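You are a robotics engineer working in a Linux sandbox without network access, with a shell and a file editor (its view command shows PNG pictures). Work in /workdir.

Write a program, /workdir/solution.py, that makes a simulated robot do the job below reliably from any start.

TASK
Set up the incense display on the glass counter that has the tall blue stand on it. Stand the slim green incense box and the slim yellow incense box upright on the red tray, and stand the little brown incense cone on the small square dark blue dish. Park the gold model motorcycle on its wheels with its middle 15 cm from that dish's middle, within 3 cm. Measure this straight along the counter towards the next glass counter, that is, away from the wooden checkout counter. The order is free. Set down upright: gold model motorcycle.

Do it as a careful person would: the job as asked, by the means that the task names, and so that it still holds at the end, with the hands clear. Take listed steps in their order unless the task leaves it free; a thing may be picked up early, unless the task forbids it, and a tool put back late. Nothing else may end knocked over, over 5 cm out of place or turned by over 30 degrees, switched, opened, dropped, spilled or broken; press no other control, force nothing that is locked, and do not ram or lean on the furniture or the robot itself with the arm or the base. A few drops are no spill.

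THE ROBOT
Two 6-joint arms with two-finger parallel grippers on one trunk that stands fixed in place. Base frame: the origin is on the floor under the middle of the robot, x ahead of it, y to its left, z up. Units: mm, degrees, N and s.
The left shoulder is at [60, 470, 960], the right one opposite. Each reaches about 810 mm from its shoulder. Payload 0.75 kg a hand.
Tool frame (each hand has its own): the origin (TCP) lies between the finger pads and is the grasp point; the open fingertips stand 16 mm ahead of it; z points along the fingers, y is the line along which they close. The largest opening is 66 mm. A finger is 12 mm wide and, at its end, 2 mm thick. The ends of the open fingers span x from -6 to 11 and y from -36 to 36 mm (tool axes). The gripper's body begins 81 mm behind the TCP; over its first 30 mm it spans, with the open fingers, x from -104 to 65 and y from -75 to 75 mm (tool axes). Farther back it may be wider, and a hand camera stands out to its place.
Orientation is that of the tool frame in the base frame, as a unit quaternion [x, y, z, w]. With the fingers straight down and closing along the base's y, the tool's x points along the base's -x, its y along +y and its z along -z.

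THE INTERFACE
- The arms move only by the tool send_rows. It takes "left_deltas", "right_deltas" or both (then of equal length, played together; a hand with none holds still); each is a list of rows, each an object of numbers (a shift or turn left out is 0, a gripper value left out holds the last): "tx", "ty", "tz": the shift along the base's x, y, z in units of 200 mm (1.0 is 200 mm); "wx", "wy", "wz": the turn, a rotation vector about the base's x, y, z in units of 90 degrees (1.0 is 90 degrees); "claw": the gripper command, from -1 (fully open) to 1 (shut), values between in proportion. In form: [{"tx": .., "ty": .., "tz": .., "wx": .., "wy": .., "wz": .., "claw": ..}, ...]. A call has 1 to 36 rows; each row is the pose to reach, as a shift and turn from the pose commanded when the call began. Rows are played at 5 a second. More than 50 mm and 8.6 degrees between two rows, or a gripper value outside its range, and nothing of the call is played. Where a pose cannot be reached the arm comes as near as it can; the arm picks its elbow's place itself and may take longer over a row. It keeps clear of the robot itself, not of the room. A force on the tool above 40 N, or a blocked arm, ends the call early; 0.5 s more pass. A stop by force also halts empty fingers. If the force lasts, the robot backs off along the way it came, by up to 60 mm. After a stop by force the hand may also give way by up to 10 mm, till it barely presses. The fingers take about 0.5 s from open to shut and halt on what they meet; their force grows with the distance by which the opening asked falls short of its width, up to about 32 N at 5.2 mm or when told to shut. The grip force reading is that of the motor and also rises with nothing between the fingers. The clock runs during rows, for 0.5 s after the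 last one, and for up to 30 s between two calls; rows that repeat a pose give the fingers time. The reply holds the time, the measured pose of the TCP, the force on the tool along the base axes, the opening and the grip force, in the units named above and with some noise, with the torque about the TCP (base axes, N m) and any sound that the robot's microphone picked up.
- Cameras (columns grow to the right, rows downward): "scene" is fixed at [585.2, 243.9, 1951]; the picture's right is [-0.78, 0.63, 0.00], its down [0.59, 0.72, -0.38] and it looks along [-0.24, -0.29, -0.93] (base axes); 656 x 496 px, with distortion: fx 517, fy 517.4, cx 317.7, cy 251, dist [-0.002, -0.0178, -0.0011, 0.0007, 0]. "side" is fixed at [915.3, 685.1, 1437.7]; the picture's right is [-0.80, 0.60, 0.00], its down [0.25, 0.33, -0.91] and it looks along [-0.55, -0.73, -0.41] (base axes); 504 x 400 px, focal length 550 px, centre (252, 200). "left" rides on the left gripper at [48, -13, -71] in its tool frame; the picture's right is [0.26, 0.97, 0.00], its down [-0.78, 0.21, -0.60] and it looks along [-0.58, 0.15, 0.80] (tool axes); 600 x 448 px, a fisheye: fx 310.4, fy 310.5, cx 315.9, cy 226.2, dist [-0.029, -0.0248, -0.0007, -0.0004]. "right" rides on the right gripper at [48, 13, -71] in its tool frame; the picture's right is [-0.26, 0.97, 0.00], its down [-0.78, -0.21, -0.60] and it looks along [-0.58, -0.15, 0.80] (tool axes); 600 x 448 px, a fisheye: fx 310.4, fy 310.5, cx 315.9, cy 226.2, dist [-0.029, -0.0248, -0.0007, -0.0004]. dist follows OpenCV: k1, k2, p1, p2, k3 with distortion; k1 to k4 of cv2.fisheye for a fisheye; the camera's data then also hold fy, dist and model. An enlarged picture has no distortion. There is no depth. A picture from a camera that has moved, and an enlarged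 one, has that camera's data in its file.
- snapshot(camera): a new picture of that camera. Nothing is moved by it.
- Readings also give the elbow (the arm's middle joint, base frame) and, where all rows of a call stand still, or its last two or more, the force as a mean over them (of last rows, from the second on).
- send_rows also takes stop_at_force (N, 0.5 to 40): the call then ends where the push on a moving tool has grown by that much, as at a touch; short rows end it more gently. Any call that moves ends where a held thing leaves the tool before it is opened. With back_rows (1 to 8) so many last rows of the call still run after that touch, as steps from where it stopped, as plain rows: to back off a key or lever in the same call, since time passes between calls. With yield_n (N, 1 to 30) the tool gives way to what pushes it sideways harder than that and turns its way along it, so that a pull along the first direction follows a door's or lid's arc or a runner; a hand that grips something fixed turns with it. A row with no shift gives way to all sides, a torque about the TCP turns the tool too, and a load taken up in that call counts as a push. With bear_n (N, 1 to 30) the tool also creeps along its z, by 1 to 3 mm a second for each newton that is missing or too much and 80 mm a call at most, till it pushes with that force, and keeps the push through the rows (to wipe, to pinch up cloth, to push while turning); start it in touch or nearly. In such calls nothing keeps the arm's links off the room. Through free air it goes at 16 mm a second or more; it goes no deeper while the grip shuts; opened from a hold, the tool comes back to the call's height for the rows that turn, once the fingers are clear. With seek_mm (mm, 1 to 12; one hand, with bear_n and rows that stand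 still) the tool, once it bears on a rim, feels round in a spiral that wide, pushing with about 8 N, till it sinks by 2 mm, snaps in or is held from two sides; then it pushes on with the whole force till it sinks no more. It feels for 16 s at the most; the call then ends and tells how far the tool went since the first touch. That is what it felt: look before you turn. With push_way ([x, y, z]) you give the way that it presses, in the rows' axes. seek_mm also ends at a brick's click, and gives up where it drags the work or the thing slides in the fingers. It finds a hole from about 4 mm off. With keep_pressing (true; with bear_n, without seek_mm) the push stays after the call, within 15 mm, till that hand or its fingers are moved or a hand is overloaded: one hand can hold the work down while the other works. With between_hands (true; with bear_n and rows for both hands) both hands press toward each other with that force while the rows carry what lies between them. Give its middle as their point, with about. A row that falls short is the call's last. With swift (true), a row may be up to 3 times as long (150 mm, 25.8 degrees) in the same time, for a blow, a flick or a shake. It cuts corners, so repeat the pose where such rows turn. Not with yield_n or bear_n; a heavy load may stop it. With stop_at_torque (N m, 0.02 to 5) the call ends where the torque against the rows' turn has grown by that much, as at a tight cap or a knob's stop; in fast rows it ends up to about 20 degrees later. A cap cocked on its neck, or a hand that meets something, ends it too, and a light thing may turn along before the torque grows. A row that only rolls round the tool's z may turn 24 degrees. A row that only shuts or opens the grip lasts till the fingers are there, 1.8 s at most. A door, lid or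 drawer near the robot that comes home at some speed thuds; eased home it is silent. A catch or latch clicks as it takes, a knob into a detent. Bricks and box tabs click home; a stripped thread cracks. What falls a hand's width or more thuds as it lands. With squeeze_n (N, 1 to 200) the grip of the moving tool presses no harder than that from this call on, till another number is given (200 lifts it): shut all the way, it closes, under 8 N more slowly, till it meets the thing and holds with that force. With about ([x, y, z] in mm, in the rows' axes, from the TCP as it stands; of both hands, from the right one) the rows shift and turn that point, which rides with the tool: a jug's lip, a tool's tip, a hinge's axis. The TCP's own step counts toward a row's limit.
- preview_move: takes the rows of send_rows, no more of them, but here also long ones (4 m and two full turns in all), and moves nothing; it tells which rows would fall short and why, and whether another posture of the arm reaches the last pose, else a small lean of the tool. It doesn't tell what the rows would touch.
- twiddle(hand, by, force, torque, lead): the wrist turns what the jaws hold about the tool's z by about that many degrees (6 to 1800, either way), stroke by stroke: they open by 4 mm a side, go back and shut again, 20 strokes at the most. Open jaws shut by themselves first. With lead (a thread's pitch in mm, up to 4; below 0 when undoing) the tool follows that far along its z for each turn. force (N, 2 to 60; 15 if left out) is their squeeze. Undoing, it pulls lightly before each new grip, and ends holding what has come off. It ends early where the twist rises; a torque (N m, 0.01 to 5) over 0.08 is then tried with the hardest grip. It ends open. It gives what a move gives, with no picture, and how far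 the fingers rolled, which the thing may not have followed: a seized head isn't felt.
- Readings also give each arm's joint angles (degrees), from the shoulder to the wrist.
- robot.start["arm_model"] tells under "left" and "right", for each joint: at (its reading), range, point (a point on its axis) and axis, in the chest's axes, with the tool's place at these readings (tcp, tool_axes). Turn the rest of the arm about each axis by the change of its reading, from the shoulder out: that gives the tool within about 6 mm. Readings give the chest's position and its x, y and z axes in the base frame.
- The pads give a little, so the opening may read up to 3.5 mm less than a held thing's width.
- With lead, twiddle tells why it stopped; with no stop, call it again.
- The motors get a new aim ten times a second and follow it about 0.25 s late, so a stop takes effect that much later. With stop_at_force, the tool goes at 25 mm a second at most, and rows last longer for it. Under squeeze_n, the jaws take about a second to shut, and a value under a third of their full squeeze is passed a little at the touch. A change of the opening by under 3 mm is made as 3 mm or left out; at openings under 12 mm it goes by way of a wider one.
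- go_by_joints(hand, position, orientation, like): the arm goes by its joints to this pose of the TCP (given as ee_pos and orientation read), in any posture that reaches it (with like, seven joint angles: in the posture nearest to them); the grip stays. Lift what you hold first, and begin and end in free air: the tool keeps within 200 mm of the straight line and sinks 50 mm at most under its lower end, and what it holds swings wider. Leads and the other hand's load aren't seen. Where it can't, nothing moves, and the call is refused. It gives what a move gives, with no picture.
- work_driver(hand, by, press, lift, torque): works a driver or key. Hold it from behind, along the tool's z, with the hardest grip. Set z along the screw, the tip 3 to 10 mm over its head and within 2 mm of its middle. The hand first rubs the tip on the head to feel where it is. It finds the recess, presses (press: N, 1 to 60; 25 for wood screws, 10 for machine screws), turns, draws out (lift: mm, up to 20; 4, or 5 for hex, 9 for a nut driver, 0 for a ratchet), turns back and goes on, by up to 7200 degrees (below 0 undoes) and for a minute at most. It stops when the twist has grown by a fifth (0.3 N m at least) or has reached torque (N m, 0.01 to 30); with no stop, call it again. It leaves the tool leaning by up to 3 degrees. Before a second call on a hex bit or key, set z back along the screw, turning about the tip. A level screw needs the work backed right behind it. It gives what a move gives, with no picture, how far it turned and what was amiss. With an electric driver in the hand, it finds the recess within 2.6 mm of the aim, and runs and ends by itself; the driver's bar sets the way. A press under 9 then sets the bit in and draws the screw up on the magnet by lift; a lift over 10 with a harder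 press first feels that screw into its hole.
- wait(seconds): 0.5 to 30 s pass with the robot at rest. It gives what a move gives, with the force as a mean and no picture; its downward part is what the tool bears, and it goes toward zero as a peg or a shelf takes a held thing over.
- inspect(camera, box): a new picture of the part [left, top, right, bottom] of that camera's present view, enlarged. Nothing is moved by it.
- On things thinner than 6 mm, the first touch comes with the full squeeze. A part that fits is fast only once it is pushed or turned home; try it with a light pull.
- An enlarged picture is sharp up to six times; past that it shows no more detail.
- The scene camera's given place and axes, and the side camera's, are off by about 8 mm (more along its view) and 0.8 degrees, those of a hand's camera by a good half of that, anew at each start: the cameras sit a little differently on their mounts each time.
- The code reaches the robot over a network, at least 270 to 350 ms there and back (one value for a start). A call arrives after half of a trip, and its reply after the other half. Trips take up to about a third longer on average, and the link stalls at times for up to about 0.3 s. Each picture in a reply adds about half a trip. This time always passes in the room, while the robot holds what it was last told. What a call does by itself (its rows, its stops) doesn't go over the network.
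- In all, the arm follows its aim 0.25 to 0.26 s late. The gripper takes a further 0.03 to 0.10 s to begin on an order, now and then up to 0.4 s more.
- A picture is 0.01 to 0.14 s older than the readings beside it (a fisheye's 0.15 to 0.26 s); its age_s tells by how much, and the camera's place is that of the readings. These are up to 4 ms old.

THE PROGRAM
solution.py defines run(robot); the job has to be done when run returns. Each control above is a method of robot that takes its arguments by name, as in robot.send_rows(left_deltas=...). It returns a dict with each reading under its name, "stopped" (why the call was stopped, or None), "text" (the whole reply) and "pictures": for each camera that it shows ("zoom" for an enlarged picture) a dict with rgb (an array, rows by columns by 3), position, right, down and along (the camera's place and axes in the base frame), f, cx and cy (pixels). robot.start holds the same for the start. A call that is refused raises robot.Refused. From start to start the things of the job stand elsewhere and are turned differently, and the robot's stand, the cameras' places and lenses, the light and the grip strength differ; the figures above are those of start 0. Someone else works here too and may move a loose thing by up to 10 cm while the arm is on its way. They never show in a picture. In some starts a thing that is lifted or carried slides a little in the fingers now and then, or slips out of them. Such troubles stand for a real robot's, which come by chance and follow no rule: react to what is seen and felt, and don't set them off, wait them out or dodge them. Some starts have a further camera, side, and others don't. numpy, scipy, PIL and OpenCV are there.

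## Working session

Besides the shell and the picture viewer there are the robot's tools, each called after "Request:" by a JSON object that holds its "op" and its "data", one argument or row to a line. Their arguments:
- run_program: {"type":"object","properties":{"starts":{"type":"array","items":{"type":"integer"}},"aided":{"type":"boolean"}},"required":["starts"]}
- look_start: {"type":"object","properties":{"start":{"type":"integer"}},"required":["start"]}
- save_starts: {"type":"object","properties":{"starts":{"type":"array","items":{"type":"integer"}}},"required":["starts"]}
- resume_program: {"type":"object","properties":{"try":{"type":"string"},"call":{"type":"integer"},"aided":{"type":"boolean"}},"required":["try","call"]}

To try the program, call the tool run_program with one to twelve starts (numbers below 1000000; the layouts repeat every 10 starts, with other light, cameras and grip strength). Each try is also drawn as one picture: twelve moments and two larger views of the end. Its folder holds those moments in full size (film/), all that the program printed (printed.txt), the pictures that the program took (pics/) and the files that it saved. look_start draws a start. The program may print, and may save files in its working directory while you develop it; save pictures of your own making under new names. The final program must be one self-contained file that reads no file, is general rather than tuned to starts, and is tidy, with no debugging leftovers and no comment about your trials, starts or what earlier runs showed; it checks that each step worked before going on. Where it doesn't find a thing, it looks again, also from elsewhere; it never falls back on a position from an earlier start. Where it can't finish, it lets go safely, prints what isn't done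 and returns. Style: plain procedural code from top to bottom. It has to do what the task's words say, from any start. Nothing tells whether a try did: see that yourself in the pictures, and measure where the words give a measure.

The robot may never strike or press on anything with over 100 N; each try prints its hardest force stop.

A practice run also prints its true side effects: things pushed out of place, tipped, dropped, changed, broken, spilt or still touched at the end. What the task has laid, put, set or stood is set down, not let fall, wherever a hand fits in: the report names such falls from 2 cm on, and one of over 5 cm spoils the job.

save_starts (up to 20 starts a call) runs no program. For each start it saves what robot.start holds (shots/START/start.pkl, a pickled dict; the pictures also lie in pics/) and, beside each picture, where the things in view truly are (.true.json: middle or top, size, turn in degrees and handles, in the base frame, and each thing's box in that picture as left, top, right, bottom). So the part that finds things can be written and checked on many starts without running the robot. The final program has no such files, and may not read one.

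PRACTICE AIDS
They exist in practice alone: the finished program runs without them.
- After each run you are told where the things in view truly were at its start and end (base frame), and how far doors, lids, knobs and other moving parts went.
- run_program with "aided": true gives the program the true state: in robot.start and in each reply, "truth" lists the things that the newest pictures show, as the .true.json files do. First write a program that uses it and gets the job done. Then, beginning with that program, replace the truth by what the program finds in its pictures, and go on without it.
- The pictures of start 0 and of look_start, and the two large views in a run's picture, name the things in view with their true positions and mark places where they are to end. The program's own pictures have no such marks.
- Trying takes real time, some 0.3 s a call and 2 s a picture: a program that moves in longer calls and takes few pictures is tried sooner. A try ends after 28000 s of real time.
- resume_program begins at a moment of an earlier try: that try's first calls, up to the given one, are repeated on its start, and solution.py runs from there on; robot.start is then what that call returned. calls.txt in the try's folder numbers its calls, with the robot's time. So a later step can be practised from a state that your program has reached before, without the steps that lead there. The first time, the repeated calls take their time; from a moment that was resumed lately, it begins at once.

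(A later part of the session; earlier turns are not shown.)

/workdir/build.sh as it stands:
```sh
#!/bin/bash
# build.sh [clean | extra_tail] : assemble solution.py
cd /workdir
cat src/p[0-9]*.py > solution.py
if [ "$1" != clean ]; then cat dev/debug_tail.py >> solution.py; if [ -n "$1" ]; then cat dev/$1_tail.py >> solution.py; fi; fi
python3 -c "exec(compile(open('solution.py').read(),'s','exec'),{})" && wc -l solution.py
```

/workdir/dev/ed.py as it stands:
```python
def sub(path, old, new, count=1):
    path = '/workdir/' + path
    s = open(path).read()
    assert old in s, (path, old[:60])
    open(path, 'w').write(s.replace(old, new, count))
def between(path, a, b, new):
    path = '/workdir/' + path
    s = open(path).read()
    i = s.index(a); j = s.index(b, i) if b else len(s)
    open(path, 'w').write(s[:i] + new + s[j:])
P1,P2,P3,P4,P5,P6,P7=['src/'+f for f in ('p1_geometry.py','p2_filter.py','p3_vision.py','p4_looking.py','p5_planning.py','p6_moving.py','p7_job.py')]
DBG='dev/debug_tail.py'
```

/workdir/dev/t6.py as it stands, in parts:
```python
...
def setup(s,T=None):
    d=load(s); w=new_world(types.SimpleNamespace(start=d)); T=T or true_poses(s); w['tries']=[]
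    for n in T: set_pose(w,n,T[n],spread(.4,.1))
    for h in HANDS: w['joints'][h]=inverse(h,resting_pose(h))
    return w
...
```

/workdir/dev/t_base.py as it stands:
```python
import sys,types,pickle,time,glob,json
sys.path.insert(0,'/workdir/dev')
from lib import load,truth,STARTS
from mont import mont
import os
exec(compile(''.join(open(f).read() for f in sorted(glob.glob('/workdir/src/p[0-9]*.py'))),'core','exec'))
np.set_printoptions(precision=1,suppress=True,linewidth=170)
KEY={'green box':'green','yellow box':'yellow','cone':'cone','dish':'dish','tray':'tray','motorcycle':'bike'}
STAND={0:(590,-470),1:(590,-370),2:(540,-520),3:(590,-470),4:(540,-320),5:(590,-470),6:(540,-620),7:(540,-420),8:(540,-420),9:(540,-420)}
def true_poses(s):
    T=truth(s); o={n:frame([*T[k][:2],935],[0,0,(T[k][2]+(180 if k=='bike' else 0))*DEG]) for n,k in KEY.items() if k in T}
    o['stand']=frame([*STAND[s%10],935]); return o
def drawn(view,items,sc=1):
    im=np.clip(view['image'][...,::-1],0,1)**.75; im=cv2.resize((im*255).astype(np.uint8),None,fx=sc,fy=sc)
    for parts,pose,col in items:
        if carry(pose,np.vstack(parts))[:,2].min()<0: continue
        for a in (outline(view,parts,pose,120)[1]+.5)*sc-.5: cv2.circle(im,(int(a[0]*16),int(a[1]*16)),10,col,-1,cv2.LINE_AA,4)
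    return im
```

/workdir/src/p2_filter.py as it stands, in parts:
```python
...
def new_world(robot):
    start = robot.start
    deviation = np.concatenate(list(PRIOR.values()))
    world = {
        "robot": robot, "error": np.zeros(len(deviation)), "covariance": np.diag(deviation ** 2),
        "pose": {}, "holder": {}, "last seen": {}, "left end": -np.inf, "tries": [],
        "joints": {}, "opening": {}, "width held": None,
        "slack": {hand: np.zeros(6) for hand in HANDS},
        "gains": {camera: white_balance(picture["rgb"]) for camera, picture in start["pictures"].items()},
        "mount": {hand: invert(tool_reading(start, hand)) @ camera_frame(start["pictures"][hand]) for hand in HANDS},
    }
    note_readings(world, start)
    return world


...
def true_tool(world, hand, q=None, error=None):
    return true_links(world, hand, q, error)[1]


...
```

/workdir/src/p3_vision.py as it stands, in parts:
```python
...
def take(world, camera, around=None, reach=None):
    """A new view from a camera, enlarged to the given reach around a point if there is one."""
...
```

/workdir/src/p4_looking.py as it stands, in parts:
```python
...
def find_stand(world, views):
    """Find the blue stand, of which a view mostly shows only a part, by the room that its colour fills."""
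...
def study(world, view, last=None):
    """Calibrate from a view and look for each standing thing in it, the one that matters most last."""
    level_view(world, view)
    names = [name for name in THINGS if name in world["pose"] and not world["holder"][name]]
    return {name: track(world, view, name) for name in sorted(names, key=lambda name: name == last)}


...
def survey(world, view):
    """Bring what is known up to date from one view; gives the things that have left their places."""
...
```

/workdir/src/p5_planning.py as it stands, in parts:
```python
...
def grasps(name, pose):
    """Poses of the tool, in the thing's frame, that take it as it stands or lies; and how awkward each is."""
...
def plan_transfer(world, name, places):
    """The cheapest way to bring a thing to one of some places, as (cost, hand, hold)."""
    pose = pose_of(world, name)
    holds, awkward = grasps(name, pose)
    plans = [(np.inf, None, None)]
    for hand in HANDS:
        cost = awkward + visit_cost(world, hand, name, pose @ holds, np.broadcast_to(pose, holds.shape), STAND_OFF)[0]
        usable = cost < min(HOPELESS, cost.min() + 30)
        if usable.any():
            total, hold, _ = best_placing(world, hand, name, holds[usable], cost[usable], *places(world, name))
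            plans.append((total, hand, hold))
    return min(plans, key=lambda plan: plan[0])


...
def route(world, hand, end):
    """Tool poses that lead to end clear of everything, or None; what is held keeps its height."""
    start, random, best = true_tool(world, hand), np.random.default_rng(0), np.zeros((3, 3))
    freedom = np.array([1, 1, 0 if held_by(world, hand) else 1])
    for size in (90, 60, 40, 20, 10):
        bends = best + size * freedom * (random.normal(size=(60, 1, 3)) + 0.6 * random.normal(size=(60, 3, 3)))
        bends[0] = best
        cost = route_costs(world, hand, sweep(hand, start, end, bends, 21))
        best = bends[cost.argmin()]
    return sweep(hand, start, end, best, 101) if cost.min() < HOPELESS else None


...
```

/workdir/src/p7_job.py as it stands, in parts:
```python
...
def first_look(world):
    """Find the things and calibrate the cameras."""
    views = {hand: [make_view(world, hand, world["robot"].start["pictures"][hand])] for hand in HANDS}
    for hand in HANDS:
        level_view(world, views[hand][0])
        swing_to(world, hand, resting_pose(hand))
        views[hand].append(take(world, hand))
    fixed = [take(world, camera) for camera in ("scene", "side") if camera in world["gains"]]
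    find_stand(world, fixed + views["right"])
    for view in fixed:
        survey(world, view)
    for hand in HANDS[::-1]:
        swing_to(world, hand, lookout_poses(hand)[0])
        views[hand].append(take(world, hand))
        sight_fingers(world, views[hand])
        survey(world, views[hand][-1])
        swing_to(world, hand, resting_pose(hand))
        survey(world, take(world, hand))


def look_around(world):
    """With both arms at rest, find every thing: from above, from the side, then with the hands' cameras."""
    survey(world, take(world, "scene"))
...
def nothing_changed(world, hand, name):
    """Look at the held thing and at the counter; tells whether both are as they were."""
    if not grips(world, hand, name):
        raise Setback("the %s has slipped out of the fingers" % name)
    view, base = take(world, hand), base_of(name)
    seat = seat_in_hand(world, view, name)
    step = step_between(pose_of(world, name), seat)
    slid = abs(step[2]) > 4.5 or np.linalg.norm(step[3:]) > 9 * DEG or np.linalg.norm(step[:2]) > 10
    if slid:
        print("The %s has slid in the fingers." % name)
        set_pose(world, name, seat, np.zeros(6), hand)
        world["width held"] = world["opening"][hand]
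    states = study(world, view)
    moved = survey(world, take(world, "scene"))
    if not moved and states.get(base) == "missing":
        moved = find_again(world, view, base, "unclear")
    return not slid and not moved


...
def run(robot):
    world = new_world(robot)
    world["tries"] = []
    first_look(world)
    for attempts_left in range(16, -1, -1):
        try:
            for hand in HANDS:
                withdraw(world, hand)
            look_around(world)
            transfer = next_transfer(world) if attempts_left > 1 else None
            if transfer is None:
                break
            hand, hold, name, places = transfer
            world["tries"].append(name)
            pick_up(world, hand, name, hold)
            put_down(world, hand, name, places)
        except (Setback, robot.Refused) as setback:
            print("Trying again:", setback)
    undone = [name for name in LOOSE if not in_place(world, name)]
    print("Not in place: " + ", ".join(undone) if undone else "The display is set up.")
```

```bash
cd /workdir/dev && cat > e6.py <<'EOF'
from ed import *
sub(P2,'''"left end": -np.inf, "tries": [],
''','''"left end": -np.inf, "tries": [],
        "random": np.random.default_rng(0), "calibrated": False,
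''')
sub(P5,'''    holds, awkward = grasps(name, pose)
''','''    holds, awkward = grasps(name, pose)
    awkward += 2 * world["tries"].count(name) * world["random"].random(len(holds))     # a new try varies the hold
''')
sub(P5,'''start, random, best = true_tool(world, hand), np.random.default_rng(0), np.zeros((3, 3))''','''start, random, best = true_tool(world, hand), world["random"], np.zeros((3, 3))''')
sub(P4,'''    states = study(world, view)
    moved = set()
''','''    if "stand" not in world["pose"]:
        find_stand(world, [view])
    states = study(world, view)
    moved = set()
''')
sub(P7,'''        survey(world, take(world, hand))


def look_around''','''        survey(world, take(world, hand))
    world["calibrated"] = True


def look_around''')
sub(P7,'''    world["tries"] = []
    first_look(world)
    for attempts_left in range(16, -1, -1):
        try:
''','''    for attempts_left in range(18, -1, -1):
        try:
            if not world["calibrated"]:
                first_look(world)
''')
EOF
python3 e6.py; cd ..; ./build.sh; sed -i "s/; w\['tries'\]=\[\]//" dev/t6.py; python3 dev/t6.py 2>&1 | cut -c1-150 | head -70
```

```text
1652 solution.py
[-19.2 -40.1 104.   -0.  116.1   0.8] [-69.2  -5.9  73.2  18.1 106.8 -68. ] [-59.9   9.7  57.6  14.   91.7 -31.9]
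[ 19.2 -40.1 104.    0.  116.1  -0.8] [ 69.2  -5.9  73.2 -18.1 106.8  68. ] [ 59.9   9.7  57.6 -14.   91.7  31.9]
layout 0
  yellow box  right cost   2.6   29/54   30/54 [630.9 -55.4] [ 41.   49.  -10.6  36.8] ['206/0', '330/0', '529/0'] goals 2.0s 1.9s
  green box   right cost   1.0   41/36   30/36 [ 611.5 -139.2] [36.6 48.3 -0.8 59.2] ['377/0', '285/0', '488/0'] goals 1.2s 2.1s
  cone         left cost   0.4   -2/18  -30/18 [526. 130.] [34.1 60.2  2.3 67.8] ['320/0', '173/0', '467/0'] goals 0.2s 1.1s
  motorcycle   left cost   1.1   -0/ 6   -0/ 6 [526. 280.] [26.8 64.5  2.3 83.2] ['266/0', '132/0', '389/0'] goals 0.1s 1.6s
[]
layout 1
  yellow box  right cost   1.2   30/48   45/48 [598.7 -55.1] [37.7 51.6 10.3 43.5] ['232/0', '555/0', '558/0'] goals 3.2s 2.6s
  green box   right cost   3.2   72/30   15/30 [ 553.3 -138.9] [ 30.   57.4 -12.2  65.1] ['428/15', '156/0', '484/0'] goals 2.5s 3.5s
  cone         left cost   0.3  -56/18    0/18 [467.  86.] [34.2 60.  13.8 73.9] ['499/0', '157/0', '483/0'] goals 0.3s 1.2s
  motorcycle   left cost   9.7   -0/12   -0/12 [467. 236.] [16.  81.8  6.7 72.2] ['297/0', '103/0', '355/0'] goals 0.1s 1.5s
[]
layout 2
  green box   right cost   2.5   74/48   30/48 [612.1 -52.4] [41.5 44.9 -9.3 46.4] ['413/0', '253/0', '530/0'] goals 1.9s 1.9s
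  yellow box  right cost   0.3   79/30   30/30 [ 575.3 -132.8] [34.3 50.1 -2.1 65.7] ['282/0', '196/0', '469/0'] goals 1.1s 2.0s
  cone         left cost   0.6  -13/18  -30/18 [547. 150.] [35.5 57.8  1.2 68.7] ['300/0', '265/0', '461/0'] goals 0.2s 1.2s
  motorcycle   left cost   9.6   -0/12   -0/12 [547. 300.] [25.  67.9  4.4 75.9] ['251/0', '186/0', '392/0'] goals 0.1s 1.5s
[]
layout 3
  yellow box  right cost   3.2  -31/60   15/60 [ 711.3 -154.1] [ 43.8  47.2 -23.9  32. ] ['368/0', '329/0', '545/0'] goals 1.4s 2.1s
  green box   right cost   2.3   27/42   30/42 [ 631.5 -121.8] [39.  46.5 -1.4 52.5] ['458/0', '313/0', '511/6'] goals 0.8s 1.9s
  cone         left cost   4.6  -13/48  -15/48 [636. 131.] [37.2 65.9 27.3 33.7] ['449/0', '97/0', '539/0'] goals 0.1s 1.0s
  motorcycle   left cost   4.6   -0/30   -0/30 [636. 281.] [32.9 58.9 12.2 60.5] ['256/0', '193/0', '456/0'] goals 0.0s 1.5s
[]
layout 4
  yellow box  right cost   2.0   76/48   45/48 [552.8  10.5] [39.8 48.   1.  44.2] ['351/5', '280/0', '606/0'] goals 3.6s 3.2s
  green box   right cost   2.1   86/48   -0/48 [ 568.5 -117.5] [ 30.4  64.3 -39.9  54.4] ['430/0', '291/0', '620/0'] goals 2.3s 3.1s
  cone         left cost   0.7   -3/24   -0/24 [549. 164.] [32.6 64.3 15.7 64.4] ['330/0', '163/0', '459/0'] goals 0.2s 1.1s
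  motorcycle   left cost   9.8   -0/12   -0/12 [549. 314.] [24.3 69.   4.  75.4] ['293/0', '121/0', '389/0'] goals 0.1s 1.5s
[]
layout 5
  green box   right cost   6.1   -4/54   45/54 [587.  -23.9] [36.6 56.8  9.3 33.1] ['279/0', '270/0', '522/0'] goals 1.8s 2.3s
  yellow box  right cost   1.5   -0/30   30/30 [ 584.8 -154.5] [33.2 51.9 -0.7 64.9] ['231/0', '227/0', '466/0'] goals 1.3s 2.1s
  cone         left cost   0.8  -60/30   45/30 [455. 147.] [33.  65.4 29.9 85.6] ['418/0', '156/0', '423/0'] goals 0.3s 1.2s
  motorcycle   left cost   9.6   -0/12   -0/12 [455. 297.] [ 8.3 92.6  5.6 68.4] ['322/0', '76/0', '310/0'] goals 0.1s 1.6s
[]
layout 6
  yellow box  right cost   2.4  -42/54   15/54 [ 754.6 -310.3] [42.9 45.4  3.5 37.7] ['217/0', '429/0', '528/0'] goals 2.3s 3.0s
  green box   right cost   0.2    6/30   15/30 [ 633.4 -266.2] [32.3 53.5 -3.  64.3] ['312/0', '140/0', '451/0'] goals 1.0s 2.0s
  cone        right cost   1.0   42/30   45/30 [ 510. -102.] [26.6 76.2  4.7 47.5] ['485/0', '79/0', '445/0'] goals 0.1s 1.1s
  motorcycle   left cost   6.9   -0/30  -15/30 [510.  48.] [38.  50.  17.3 67.1] ['468/0', '138/0', '486/0'] goals 0.0s 1.4s
[]
layout 7
  yellow box  right cost   2.0  -28/42   45/42 [592.8 -52.1] [42.2 40.8  7.  55.6] ['303/0', '246/0', '527/0'] goals 2.1s 1.7s
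  green box   right cost   2.6   83/36   15/36 [ 589.  -159.5] [ 29.8  59.8 -13.3  56.6] ['340/0', '312/0', '513/30'] goals 1.4s 2.4s
  cone         left cost   2.7   38/36  -30/36 [599. 152.] [32.3 68.8  0.6 42.8] ['361/0', '332/0', '479/0'] goals 0.1s 1.1s
  motorcycle   left cost  11.1   -0/18   -0/18 [599. 302.] [31.8 57.7  6.1 73.6] ['252/0', '275/0', '431/0'] goals 0.0s 1.4s
[]
layout 8
  green box   right cost   0.9   58/36   45/36 [541.5 -50. ] [35.4 50.3  3.3 58.4] ['459/0', '275/0', '495/0'] goals 3.1s 2.5s
  yellow box  right cost   1.6  -22/30   30/30 [ 532.4 -144.8] [23.6 67.8 -3.2 58.8] ['282/0', '190/0', '466/0'] goals 1.5s 2.2s
  cone         left cost   0.4  -39/18  -30/18 [549. 151.] [35.8 57.3  1.2 68.9] ['248/0', '219/0', '462/0'] goals 0.3s 1.1s
  motorcycle   left cost   0.8   -0/12   -0/12 [549. 301.] [25.3 67.4  4.3 76.1] ['227/0', '173/0', '394/0'] goals 0.0s 1.4s
[]
layout 9
  green box   right cost   3.7   12/54   -0/54 [ 678. -158.] [ 43.7  44.  -36.8  50. ] ['371/0', '268/0', '567/0'] goals 2.0s 2.2s
  yellow box  right cost   5.9  -27/60  -30/60 [ 589.7 -161.7] [ 42.6  49.4 -59.7  77.4] ['307/0', '158/0', '484/0'] goals 0.9s 1.9s
  cone         left cost   0.4  -42/24  -30/24 [553. 132.] [34.2 61.5  2.4 60.4] ['360/0', '165/0', '468/0'] goals 0.2s 1.1s
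  motorcycle   left cost   0.8   -0/12   -0/12 [553. 282.] [27.8 63.4  4.7 77.8] ['270/0', '127/0', '404/0'] goals 0.0s 1.3s
[]
```

Request:
{"op": "run_program", "data": {
  "starts": [14,20,21,22,24,25,26,27],
  "aided": true
}}

```text
start 14: the program ran to its end; ended at 306 s after 194 calls; force stops 2, the hardest at 40 N; side effects: none; picture: runs/013_start14/film.png
truly, at the start (base frame, mm): incense box middle [313.0, -125.0, 1005.0], turned -14.0 degrees; rolling tray top [581.0, -51.0, 939.0], turned -83.0 degrees; incense box middle [323.0, 43.0, 1005.0], turned 176.0 degrees; incense cone middle [386.0, 162.0, 951.0], turned -93.0 degrees; incense dish top [549.0, 164.0, 939.0], turned -180.0 degrees; gold motorcycle ornament middle [442.0, 292.0, 980.0], turned -180.0 degrees; far case glass top top [545.0, -35.0, 935.0], turned 90.0 degrees; cone carton middle [360.0, -600.0, 1107.0], turned 92.0 degrees; blue counter display middle [540.0, -320.0, 1110.0], turned 90.0 degrees; pouch pack middle [511.0, -384.0, 1147.0], turned 90.0 degrees; pouch pack middle [512.0, -326.0, 1147.0], turned 90.0 degrees; cone carton middle [360.0, -600.0, 992.0], turned 92.0 degrees; pouch pack middle [511.0, -268.0, 1147.0], turned 90.0 degrees; pouch pack middle [579.0, -384.0, 1062.0], turned 90.0 degrees; pouch pack middle [577.0, -326.0, 1062.0], turned 90.0 degrees; incense dish middle [549.0, 164.0, 939.0], turned -180.0 degrees
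truly, at the end (base frame, mm): incense box middle [550.0, 9.0, 1009.0], turned -45.0 degrees; rolling tray top [583.0, -49.0, 939.0], turned -83.0 degrees; incense box middle [570.0, -116.0, 1009.0], turned 90.0 degrees; incense cone middle [551.0, 164.0, 955.0], turned -65.0 degrees; incense dish top [549.0, 164.0, 939.0], turned 180.0 degrees; gold motorcycle ornament middle [548.0, 314.0, 980.0], turned -180.0 degrees; far case glass top top [545.0, -35.0, 935.0], turned 90.0 degrees; cone carton middle [360.0, -600.0, 1107.0], turned 92.0 degrees; cone carton middle [360.0, -600.0, 992.0], turned 92.0 degrees; blue counter display middle [540.0, -320.0, 1110.0], turned 90.0 degrees; pouch pack middle [511.0, -384.0, 1147.0], turned 90.0 degrees; rolling paper box middle [420.0, 580.0, 974.0], turned 90.0 degrees; pouch pack middle [512.0, -326.0, 1147.0], turned 90.0 degrees; rolling paper box middle [420.0, 580.0, 948.0], turned 84.0 degrees; pouch pack middle [511.0, -268.0, 1147.0], turned 90.0 degrees; pouch pack middle [579.0, -384.0, 1062.0], turned 90.0 degrees
Trying again: stopped in row 5 (right hand): the force on the tool passed its limit at 40 N (the readings are from after the stop); the commanded pose is now the measured one
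Setting it down here: stopped in row 3 (right hand): the force on the tool passed its limit at 40 N (the readings are from after the stop); the commanded pose is now the measured one
The display is set up.
calls 194, robot time 305, cpu 38

start 20: the program ran to its end; ended at 330 s after 203 calls; force stops 0; side effects: none; picture: runs/013_start20/film.png
truly, at the start (base frame, mm): incense box middle [339.0, -208.0, 1005.0], turned 29.0 degrees; rolling tray top [646.0, -81.0, 939.0], turned 77.0 degrees; incense box middle [346.0, -37.0, 1005.0], turned 131.0 degrees; incense cone middle [360.0, 167.0, 951.0], turned 28.0 degrees; incense dish top [526.0, 130.0, 939.0], turned -180.0 degrees; gold motorcycle ornament middle [394.0, 281.0, 980.0], turned -180.0 degrees; far case glass top top [595.0, -185.0, 935.0], turned 90.0 degrees; incense dish middle [526.0, 130.0, 939.0], turned -180.0 degrees; rolling paper box middle [430.0, 514.0, 1000.0], turned 92.0 degrees; rolling paper box middle [430.0, 514.0, 974.0], turned 90.0 degrees; rolling paper box middle [430.0, 514.0, 948.0], turned 84.0 degrees; rolling tray middle [646.0, -81.0, 944.0], turned 77.0 degrees; glass pipe middle [454.0, 230.0, 729.0], turned 89.0 degrees; glass pipe middle [466.0, -56.0, 729.0], turned 89.0 degrees; glass pipe middle [461.0, 135.0, 729.0], turned 86.0 degrees; glass pipe middle [456.0, 39.0, 729.0], turned 89.0 degrees
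truly, at the end (base frame, mm): incense box middle [647.0, -170.0, 1009.0], turned 30.0 degrees; rolling tray top [646.0, -81.0, 939.0], turned 77.0 degrees; incense box middle [628.0, -55.0, 1009.0], turned 15.0 degrees; incense cone middle [525.0, 131.0, 955.0], turned -49.0 degrees; incense dish top [526.0, 130.0, 939.0], turned 180.0 degrees; gold motorcycle ornament middle [526.0, 279.0, 980.0], turned 180.0 degrees; far case glass top top [595.0, -185.0, 935.0], turned 90.0 degrees; rolling paper box middle [430.0, 514.0, 1000.0], turned 92.0 degrees; rolling paper box middle [430.0, 514.0, 974.0], turned 90.0 degrees; rolling paper box middle [430.0, 514.0, 948.0], turned 84.0 degrees; blue counter display middle [590.0, -470.0, 1110.0], turned 90.0 degrees; pouch pack middle [561.0, -418.0, 1147.0], turned 90.0 degrees; pouch pack middle [562.0, -476.0, 1147.0], turned 90.0 degrees; pouch pack middle [561.0, -534.0, 1147.0], turned 90.0 degrees; cone carton middle [410.0, -750.0, 1107.0], turned 92.0 degrees; cone carton middle [410.0, -750.0, 992.0], turned 92.0 degrees
The yellow box has slid in the fingers.
Trying again: the cone isn't where it was
The display is set up.
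calls 203, robot time 330, cpu 39

start 21: the program ran to its end; ended at 296 s after 181 calls; force stops 0; side effects: none; picture: runs/013_start21/film.png
truly, at the start (base frame, mm): incense box middle [365.0, -213.0, 1005.0], turned 30.0 degrees; rolling tray top [576.0, -97.0, 939.0], turned 86.0 degrees; incense box middle [434.0, -40.0, 1005.0], turned 162.0 degrees; incense cone middle [378.0, -42.0, 951.0], turned -11.0 degrees; incense dish top [467.0, 86.0, 939.0], turned 180.0 degrees; gold motorcycle ornament middle [384.0, 212.0, 980.0], turned 180.0 degrees; far case glass top top [595.0, -85.0, 935.0], turned 90.0 degrees; incense dish middle [467.0, 86.0, 939.0], turned 180.0 degrees; rolling paper box middle [430.0, 474.0, 1000.0], turned 92.0 degrees; rolling paper box middle [430.0, 474.0, 974.0], turned 90.0 degrees; pouch pack middle [561.0, -318.0, 1147.0], turned 90.0 degrees; rolling tray middle [576.0, -97.0, 944.0], turned 86.0 degrees; blue counter display middle [590.0, -370.0, 1110.0], turned 90.0 degrees; rolling paper box middle [430.0, 474.0, 948.0], turned 84.0 degrees; pouch pack middle [562.0, -376.0, 1147.0], turned 90.0 degrees; pouch pack middle [627.0, -318.0, 1062.0], turned 90.0 degrees
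truly, at the end (base frame, mm): incense box middle [598.0, -55.0, 1009.0], turned 45.0 degrees; rolling tray top [576.0, -97.0, 939.0], turned 86.0 degrees; incense box middle [570.0, -141.0, 1009.0], turned 105.0 degrees; incense cone middle [468.0, 86.0, 955.0], turned 37.0 degrees; incense dish top [468.0, 86.0, 939.0], turned 180.0 degrees; gold motorcycle ornament middle [470.0, 235.0, 980.0], turned 180.0 degrees; far case glass top top [595.0, -85.0, 935.0], turned 90.0 degrees; rolling paper box middle [430.0, 474.0, 1000.0], turned 92.0 degrees; rolling paper box middle [430.0, 474.0, 974.0], turned 90.0 degrees; cone carton middle [410.0, -650.0, 1107.0], turned 92.0 degrees; rolling paper box middle [430.0, 474.0, 948.0], turned 84.0 degrees; blue counter display middle [590.0, -370.0, 1110.0], turned 90.0 degrees; cone carton middle [410.0, -650.0, 992.0], turned 92.0 degrees; pouch pack middle [561.0, -435.0, 1147.0], turned 90.0 degrees; pouch pack middle [562.0, -376.0, 1147.0], turned 90.0 degrees; pouch pack middle [561.0, -318.0, 1147.0], turned 90.0 degrees
The display is set up.
calls 181, robot time 295, cpu 36

start 22: the program ran to its end; ended at 307 s after 193 calls; force stops 0; side effects: none; picture: runs/013_start22/film.png
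truly, at the start (base frame, mm): incense box middle [393.0, -203.0, 1005.0], turned -11.0 degrees; rolling tray top [615.0, -82.0, 939.0], turned -128.0 degrees; incense box middle [370.0, 27.0, 1005.0], turned -15.0 degrees; incense cone middle [295.0, 151.0, 951.0], turned 107.0 degrees; incense dish top [547.0, 150.0, 939.0], turned -180.0 degrees; gold motorcycle ornament middle [370.0, 261.0, 980.0], turned -180.0 degrees; far case glass top top [545.0, -235.0, 935.0], turned 90.0 degrees; blue counter display middle [540.0, -520.0, 1110.0], turned 90.0 degrees; incense dish middle [547.0, 150.0, 939.0], turned -180.0 degrees; rolling paper box middle [380.0, 515.0, 1000.0], turned 92.0 degrees; rolling paper box middle [380.0, 515.0, 974.0], turned 90.0 degrees; rolling paper box middle [380.0, 515.0, 948.0], turned 84.0 degrees; cone carton middle [360.0, -800.0, 1107.0], turned 92.0 degrees; glass pipe middle [404.0, 180.0, 729.0], turned 89.0 degrees; cone carton middle [360.0, -800.0, 992.0], turned 92.0 degrees; glass pipe middle [407.0, 275.0, 729.0], turned 89.0 degrees
truly, at the end (base frame, mm): incense box middle [574.0, -133.0, 1009.0], turned -60.0 degrees; rolling tray top [615.0, -82.0, 939.0], turned -128.0 degrees; incense box middle [611.0, -52.0, 1009.0], turned -60.0 degrees; incense cone middle [546.0, 151.0, 955.0], turned 89.0 degrees; incense dish top [547.0, 150.0, 939.0], turned 180.0 degrees; gold motorcycle ornament middle [548.0, 298.0, 980.0], turned 180.0 degrees; far case glass top top [545.0, -235.0, 935.0], turned 90.0 degrees; rolling paper box middle [380.0, 515.0, 1000.0], turned 92.0 degrees; rolling paper box middle [380.0, 515.0, 974.0], turned 90.0 degrees; rolling paper box middle [380.0, 515.0, 948.0], turned 84.0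 degrees; blue counter display middle [540.0, -520.0, 1110.0], turned 90.0 degrees; cone carton middle [360.0, -800.0, 1107.0], turned 92.0 degrees; lighter carton middle [400.0, 800.0, 1065.0], turned 110.0 degrees; cone carton middle [360.0, -800.0, 992.0], turned 92.0 degrees
The display is set up.
calls 193, robot time 306, cpu 34

start 24: the program ran to its end; ended at 309 s after 194 calls; force stops 2, the hardest at 40 N; side effects: none; picture: runs/013_start24/film.png
truly, at the start (base frame, mm): incense box middle [313.0, -125.0, 1005.0], turned -14.0 degrees; rolling tray top [581.0, -51.0, 939.0], turned -83.0 degrees; incense box middle [323.0, 43.0, 1005.0], turned 176.0 degrees; incense cone middle [386.0, 162.0, 951.0], turned -93.0 degrees; incense dish top [549.0, 164.0, 939.0], turned -180.0 degrees; gold motorcycle ornament middle [442.0, 292.0, 980.0], turned -180.0 degrees; far case glass top top [545.0, -35.0, 935.0], turned 90.0 degrees; pouch pack middle [511.0, -268.0, 1147.0], turned 90.0 degrees; blue counter display middle [540.0, -320.0, 1110.0], turned 90.0 degrees; incense dish middle [549.0, 164.0, 939.0], turned -180.0 degrees; pouch pack middle [512.0, -326.0, 1147.0], turned 90.0 degrees; rolling paper box middle [420.0, 580.0, 1000.0], turned 92.0 degrees; rolling tray middle [581.0, -51.0, 944.0], turned -83.0 degrees; pouch pack middle [577.0, -268.0, 1062.0], turned 90.0 degrees; rolling paper box middle [420.0, 580.0, 974.0], turned 90.0 degrees; rolling paper box middle [420.0, 580.0, 948.0], turned 84.0 degrees
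truly, at the end (base frame, mm): incense box middle [545.0, 8.0, 1009.0], turned -59.0 degrees; rolling tray top [581.0, -50.0, 939.0], turned -83.0 degrees; incense box middle [570.0, -117.0, 1009.0], turned 90.0 degrees; incense cone middle [547.0, 165.0, 955.0], turned -73.0 degrees; incense dish top [549.0, 164.0, 939.0], turned -180.0 degrees; gold motorcycle ornament middle [549.0, 312.0, 980.0], turned -179.0 degrees; far case glass top top [545.0, -35.0, 935.0], turned 90.0 degrees; cone carton middle [360.0, -600.0, 1107.0], turned 92.0 degrees; cone carton middle [360.0, -600.0, 992.0], turned 92.0 degrees; blue counter display middle [540.0, -320.0, 1110.0], turned 90.0 degrees; rolling paper box middle [420.0, 580.0, 1000.0], turned 92.0 degrees; pouch pack middle [511.0, -384.0, 1147.0], turned 90.0 degrees; rolling paper box middle [420.0, 580.0, 974.0], turned 90.0 degrees; pouch pack middle [512.0, -326.0, 1147.0], turned 90.0 degrees; rolling paper box middle [420.0, 580.0, 948.0], turned 84.0 degrees; pouch pack middle [511.0, -268.0, 1147.0], turned 90.0 degrees
Trying again: stopped in row 5 (right hand): the force on the tool passed its limit at 40 N (the readings are from after the stop); the commanded pose is now the measured one
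Setting it down here: stopped in row 4 (right hand): the force on the tool passed its limit at 40 N (the readings are from after the stop); the commanded pose is now the measured one
The display is set up.
calls 194, robot time 309, cpu 39

start 25: the program ran to its end; ended at 290 s after 181 calls; force stops 0; side effects: none; picture: runs/013_start25/film.png
truly, at the start (base frame, mm): incense box middle [400.0, -283.0, 1005.0], turned -180.0 degrees; rolling tray top [596.0, -91.0, 939.0], turned 80.0 degrees; incense box middle [392.0, -198.0, 1005.0], turned -4.0 degrees; incense cone middle [371.0, 13.0, 951.0], turned 180.0 degrees; incense dish top [455.0, 147.0, 939.0], turned -180.0 degrees; gold motorcycle ornament middle [439.0, 228.0, 980.0], turned -180.0 degrees; far case glass top top [595.0, -185.0, 935.0], turned 90.0 degrees; incense dish middle [455.0, 147.0, 939.0], turned -180.0 degrees; rolling tray middle [596.0, -91.0, 944.0], turned 80.0 degrees; rolling paper box middle [430.0, 479.0, 1000.0], turned 92.0 degrees; rolling paper box middle [430.0, 479.0, 974.0], turned 90.0 degrees; blue counter display middle [590.0, -470.0, 1110.0], turned 90.0 degrees; rolling paper box middle [430.0, 479.0, 948.0], turned 84.0 degrees; glass pipe middle [461.0, 135.0, 729.0], turned 86.0 degrees; glass pipe middle [462.0, -152.0, 729.0], turned 87.0 degrees; glass pipe middle [456.0, 39.0, 729.0], turned 89.0 degrees
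truly, at the end (base frame, mm): incense box middle [583.0, -153.0, 1009.0], turned -150.0 degrees; rolling tray top [596.0, -91.0, 939.0], turned 80.0 degrees; incense box middle [584.0, -22.0, 1009.0], turned 46.0 degrees; incense cone middle [454.0, 146.0, 955.0], turned -71.0 degrees; incense dish top [455.0, 147.0, 939.0], turned -180.0 degrees; gold motorcycle ornament middle [454.0, 296.0, 980.0], turned -180.0 degrees; far case glass top top [595.0, -185.0, 935.0], turned 90.0 degrees; rolling paper box middle [430.0, 479.0, 1000.0], turned 92.0 degrees; rolling paper box middle [430.0, 479.0, 974.0], turned 90.0 degrees; rolling paper box middle [430.0, 479.0, 948.0], turned 84.0 degrees; blue counter display middle [590.0, -470.0, 1110.0], turned 90.0 degrees; cone carton middle [410.0, -750.0, 1107.0], turned 92.0 degrees; cone carton middle [410.0, -750.0, 992.0], turned 92.0 degrees
The display is set up.
calls 181, robot time 289, cpu 34

start 26: the program ran to its end; ended at 276 s after 181 calls; force stops 33, the hardest at 40 N; side effects: incense box is still touched; picture: runs/013_start26/film.png
truly, at the start (base frame, mm): incense box middle [412.0, -374.0, 1005.0], turned -42.0 degrees; rolling tray top [701.0, -269.0, 939.0], turned 160.0 degrees; incense box middle [494.0, -264.0, 1005.0], turned -84.0 degrees; incense cone middle [517.0, -23.0, 951.0], turned 72.0 degrees; incense dish top [510.0, -102.0, 939.0], turned -180.0 degrees; gold motorcycle ornament middle [567.0, 113.0, 980.0], turned -180.0 degrees; far case glass top top [545.0, -335.0, 935.0], turned 90.0 degrees; lighter carton middle [400.0, 700.0, 1065.0], turned 110.0 degrees; incense dish middle [510.0, -102.0, 939.0], turned -180.0 degrees; glass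 taster middle [582.0, 579.0, 1034.0], turned 100.0 degrees; glass taster middle [577.0, 605.0, 1034.0], turned 100.0 degrees; rolling paper box middle [531.0, 280.0, 1000.0], turned 92.0 degrees; glass taster middle [573.0, 632.0, 1034.0], turned 100.0 degrees; glass taster middle [568.0, 658.0, 1034.0], turned 100.0 degrees; rolling paper box middle [531.0, 280.0, 974.0], turned 90.0 degrees; glass taster middle [612.0, 584.0, 1034.0], turned 100.0 degrees
truly, at the end (base frame, mm): incense box middle [696.0, -237.0, 1026.0], turned 20.0 degrees; rolling tray top [701.0, -269.0, 939.0], turned 160.0 degrees; incense box middle [494.0, -264.0, 1005.0], turned -84.0 degrees; incense cone middle [517.0, -23.0, 951.0], turned 72.0 degrees; incense dish top [510.0, -102.0, 939.0], turned -180.0 degrees; gold motorcycle ornament middle [567.0, 113.0, 980.0], turned -180.0 degrees; far case glass top top [545.0, -335.0, 935.0], turned 90.0 degrees; rolling tray middle [701.0, -269.0, 944.0], turned 160.0 degrees; incense dish middle [510.0, -102.0, 939.0], turned -180.0 degrees; herb grinder middle [583.0, -224.0, 735.0], turned 96.0 degrees; pouch pack middle [644.0, -568.0, 977.0], turned 90.0 degrees; pouch pack middle [577.0, -568.0, 1062.0], turned 90.0 degrees; glass pipe middle [548.0, -287.0, 729.0], turned 95.0 degrees; lighter carton middle [400.0, 700.0, 1065.0], turned 110.0 degrees; ashtray middle [545.0, -136.0, 729.0], turned 88.0 degrees; ashtray middle [557.0, -370.0, 729.0], turned 87.0 degrees
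e is now the measured one
Setting it down here: stopped in row 3 (right hand): the force on the tool passed its limit at 40 N (the readings are from after the stop); the commanded pose is now the measured one
Trying again: stopped in row 4 (right hand): the force on the tool passed its limit at 40 N (the readings are from after the stop); the commanded pose is now the measured one
Setting it down here: there is no clear way for the right hand
Trying again: stopped in row 7 (right hand): the force on the tool passed its limit at 40 N (the readings are from after the stop); the commanded pose is now the measured one
Setting it down here: stopped in row 3 (right hand): the force on the tool passed its limit at 40 N (the readings are from after the stop); the commanded pose is now the measured one
Trying again: stopped in row 4 (right hand): the force on the tool passed its limit at 40 N (the readings are from after the stop); the commanded pose is now the measured one
Setting it down here: stopped in row 6 (right hand): the force on the tool passed its limit at 40 N (the readings are from after the stop); the commanded pose is now the measured one
Trying again: stopped in row 5 (right hand): the force on the tool passed its limit at 40 N (the readings are from after the stop); the commanded pose is now the measured one
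Setting it down here: stopped in row 4 (right hand): the force on the tool passed its limit at 40 N (the readings are from after the stop); the commanded pose is now the measured one
Trying again: stopped in row 4 (right hand): the force on the tool passed its limit at 40 N (the readings are from after the stop); the commanded pose is now the measured one
Setting it down here: stopped in row 3 (right hand): the force on the tool passed its limit at 40 N (the readings are from after the stop); the commanded pose is now the measured one
Trying again: stopped in row 5 (right hand): the force on the tool passed its limit at 40 N (the readings are from after the stop); the commanded pose is now the measured one
Setting it down here: stopped in row 3 (right hand): the force on the tool passed its limit at 40 N (the readings are from after the stop); the commanded pose is now the measured one
Trying again: stopped in row 4 (right hand): the force on the tool passed its limit at 40 N (the readings are from after the stop); the commanded pose is now the measured one
Not in place: green box, yellow box, cone, motorcycle
calls 181, robot time 276, cpu 34

start 27: the program ran to its end; ended at 381 s after 232 calls; force stops 0; side effects: none; picture: runs/013_start27/film.png
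truly, at the start (base frame, mm): incense box middle [423.0, -231.0, 1005.0], turned -28.0 degrees; rolling tray top [633.0, -75.0, 939.0], turned -92.0 degrees; incense box middle [298.0, -49.0, 1005.0], turned -97.0 degrees; incense cone middle [289.0, 144.0, 951.0], turned -52.0 degrees; incense dish top [599.0, 152.0, 939.0], turned -180.0 degrees; gold motorcycle ornament middle [338.0, 230.0, 980.0], turned -180.0 degrees; far case glass top top [545.0, -135.0, 935.0], turned 90.0 degrees; incense dish middle [599.0, 152.0, 939.0], turned -180.0 degrees; pouch pack middle [511.0, -368.0, 1147.0], turned 90.0 degrees; rolling paper box middle [380.0, 528.0, 1000.0], turned 92.0 degrees; rolling paper box middle [380.0, 528.0, 974.0], turned 90.0 degrees; blue counter display middle [540.0, -420.0, 1110.0], turned 90.0 degrees; rolling paper box middle [380.0, 528.0, 948.0], turned 84.0 degrees; rolling tray middle [633.0, -75.0, 944.0], turned -92.0 degrees; pouch pack middle [577.0, -368.0, 1062.0], turned 90.0 degrees; glass pipe middle [412.0, -102.0, 729.0], turned 87.0 degrees
truly, at the end (base frame, mm): incense box middle [611.0, -137.0, 1009.0], turned 15.0 degrees; rolling tray top [634.0, -74.0, 939.0], turned -92.0 degrees; incense box middle [614.0, -29.0, 1009.0], turned -59.0 degrees; incense cone middle [601.0, 152.0, 955.0], turned -119.0 degrees; incense dish top [599.0, 152.0, 939.0], turned -180.0 degrees; gold motorcycle ornament middle [600.0, 301.0, 980.0], turned -179.0 degrees; far case glass top top [545.0, -135.0, 935.0], turned 90.0 degrees; rolling paper box middle [380.0, 528.0, 1000.0], turned 92.0 degrees; rolling paper box middle [380.0, 528.0, 974.0], turned 90.0 degrees; blue counter display middle [540.0, -420.0, 1110.0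], turned 90.0 degrees; rolling paper box middle [380.0, 528.0, 948.0], turned 84.0 degrees; cone carton middle [360.0, -700.0, 1107.0], turned 92.0 degrees; pouch pack middle [511.0, -368.0, 1147.0], turned 90.0 degrees; cone carton middle [360.0, -700.0, 992.0], turned 92.0 degrees; pouch pack middle [577.0, -368.0, 1062.0], turned 90.0 degrees
The motorcycle has slid in the fingers.
Trying again: stopped in row 6 (left hand): the held thing left the tool; the commanded pose is now the measured one
The display is set up.
calls 232, robot time 380, cpu 40
```

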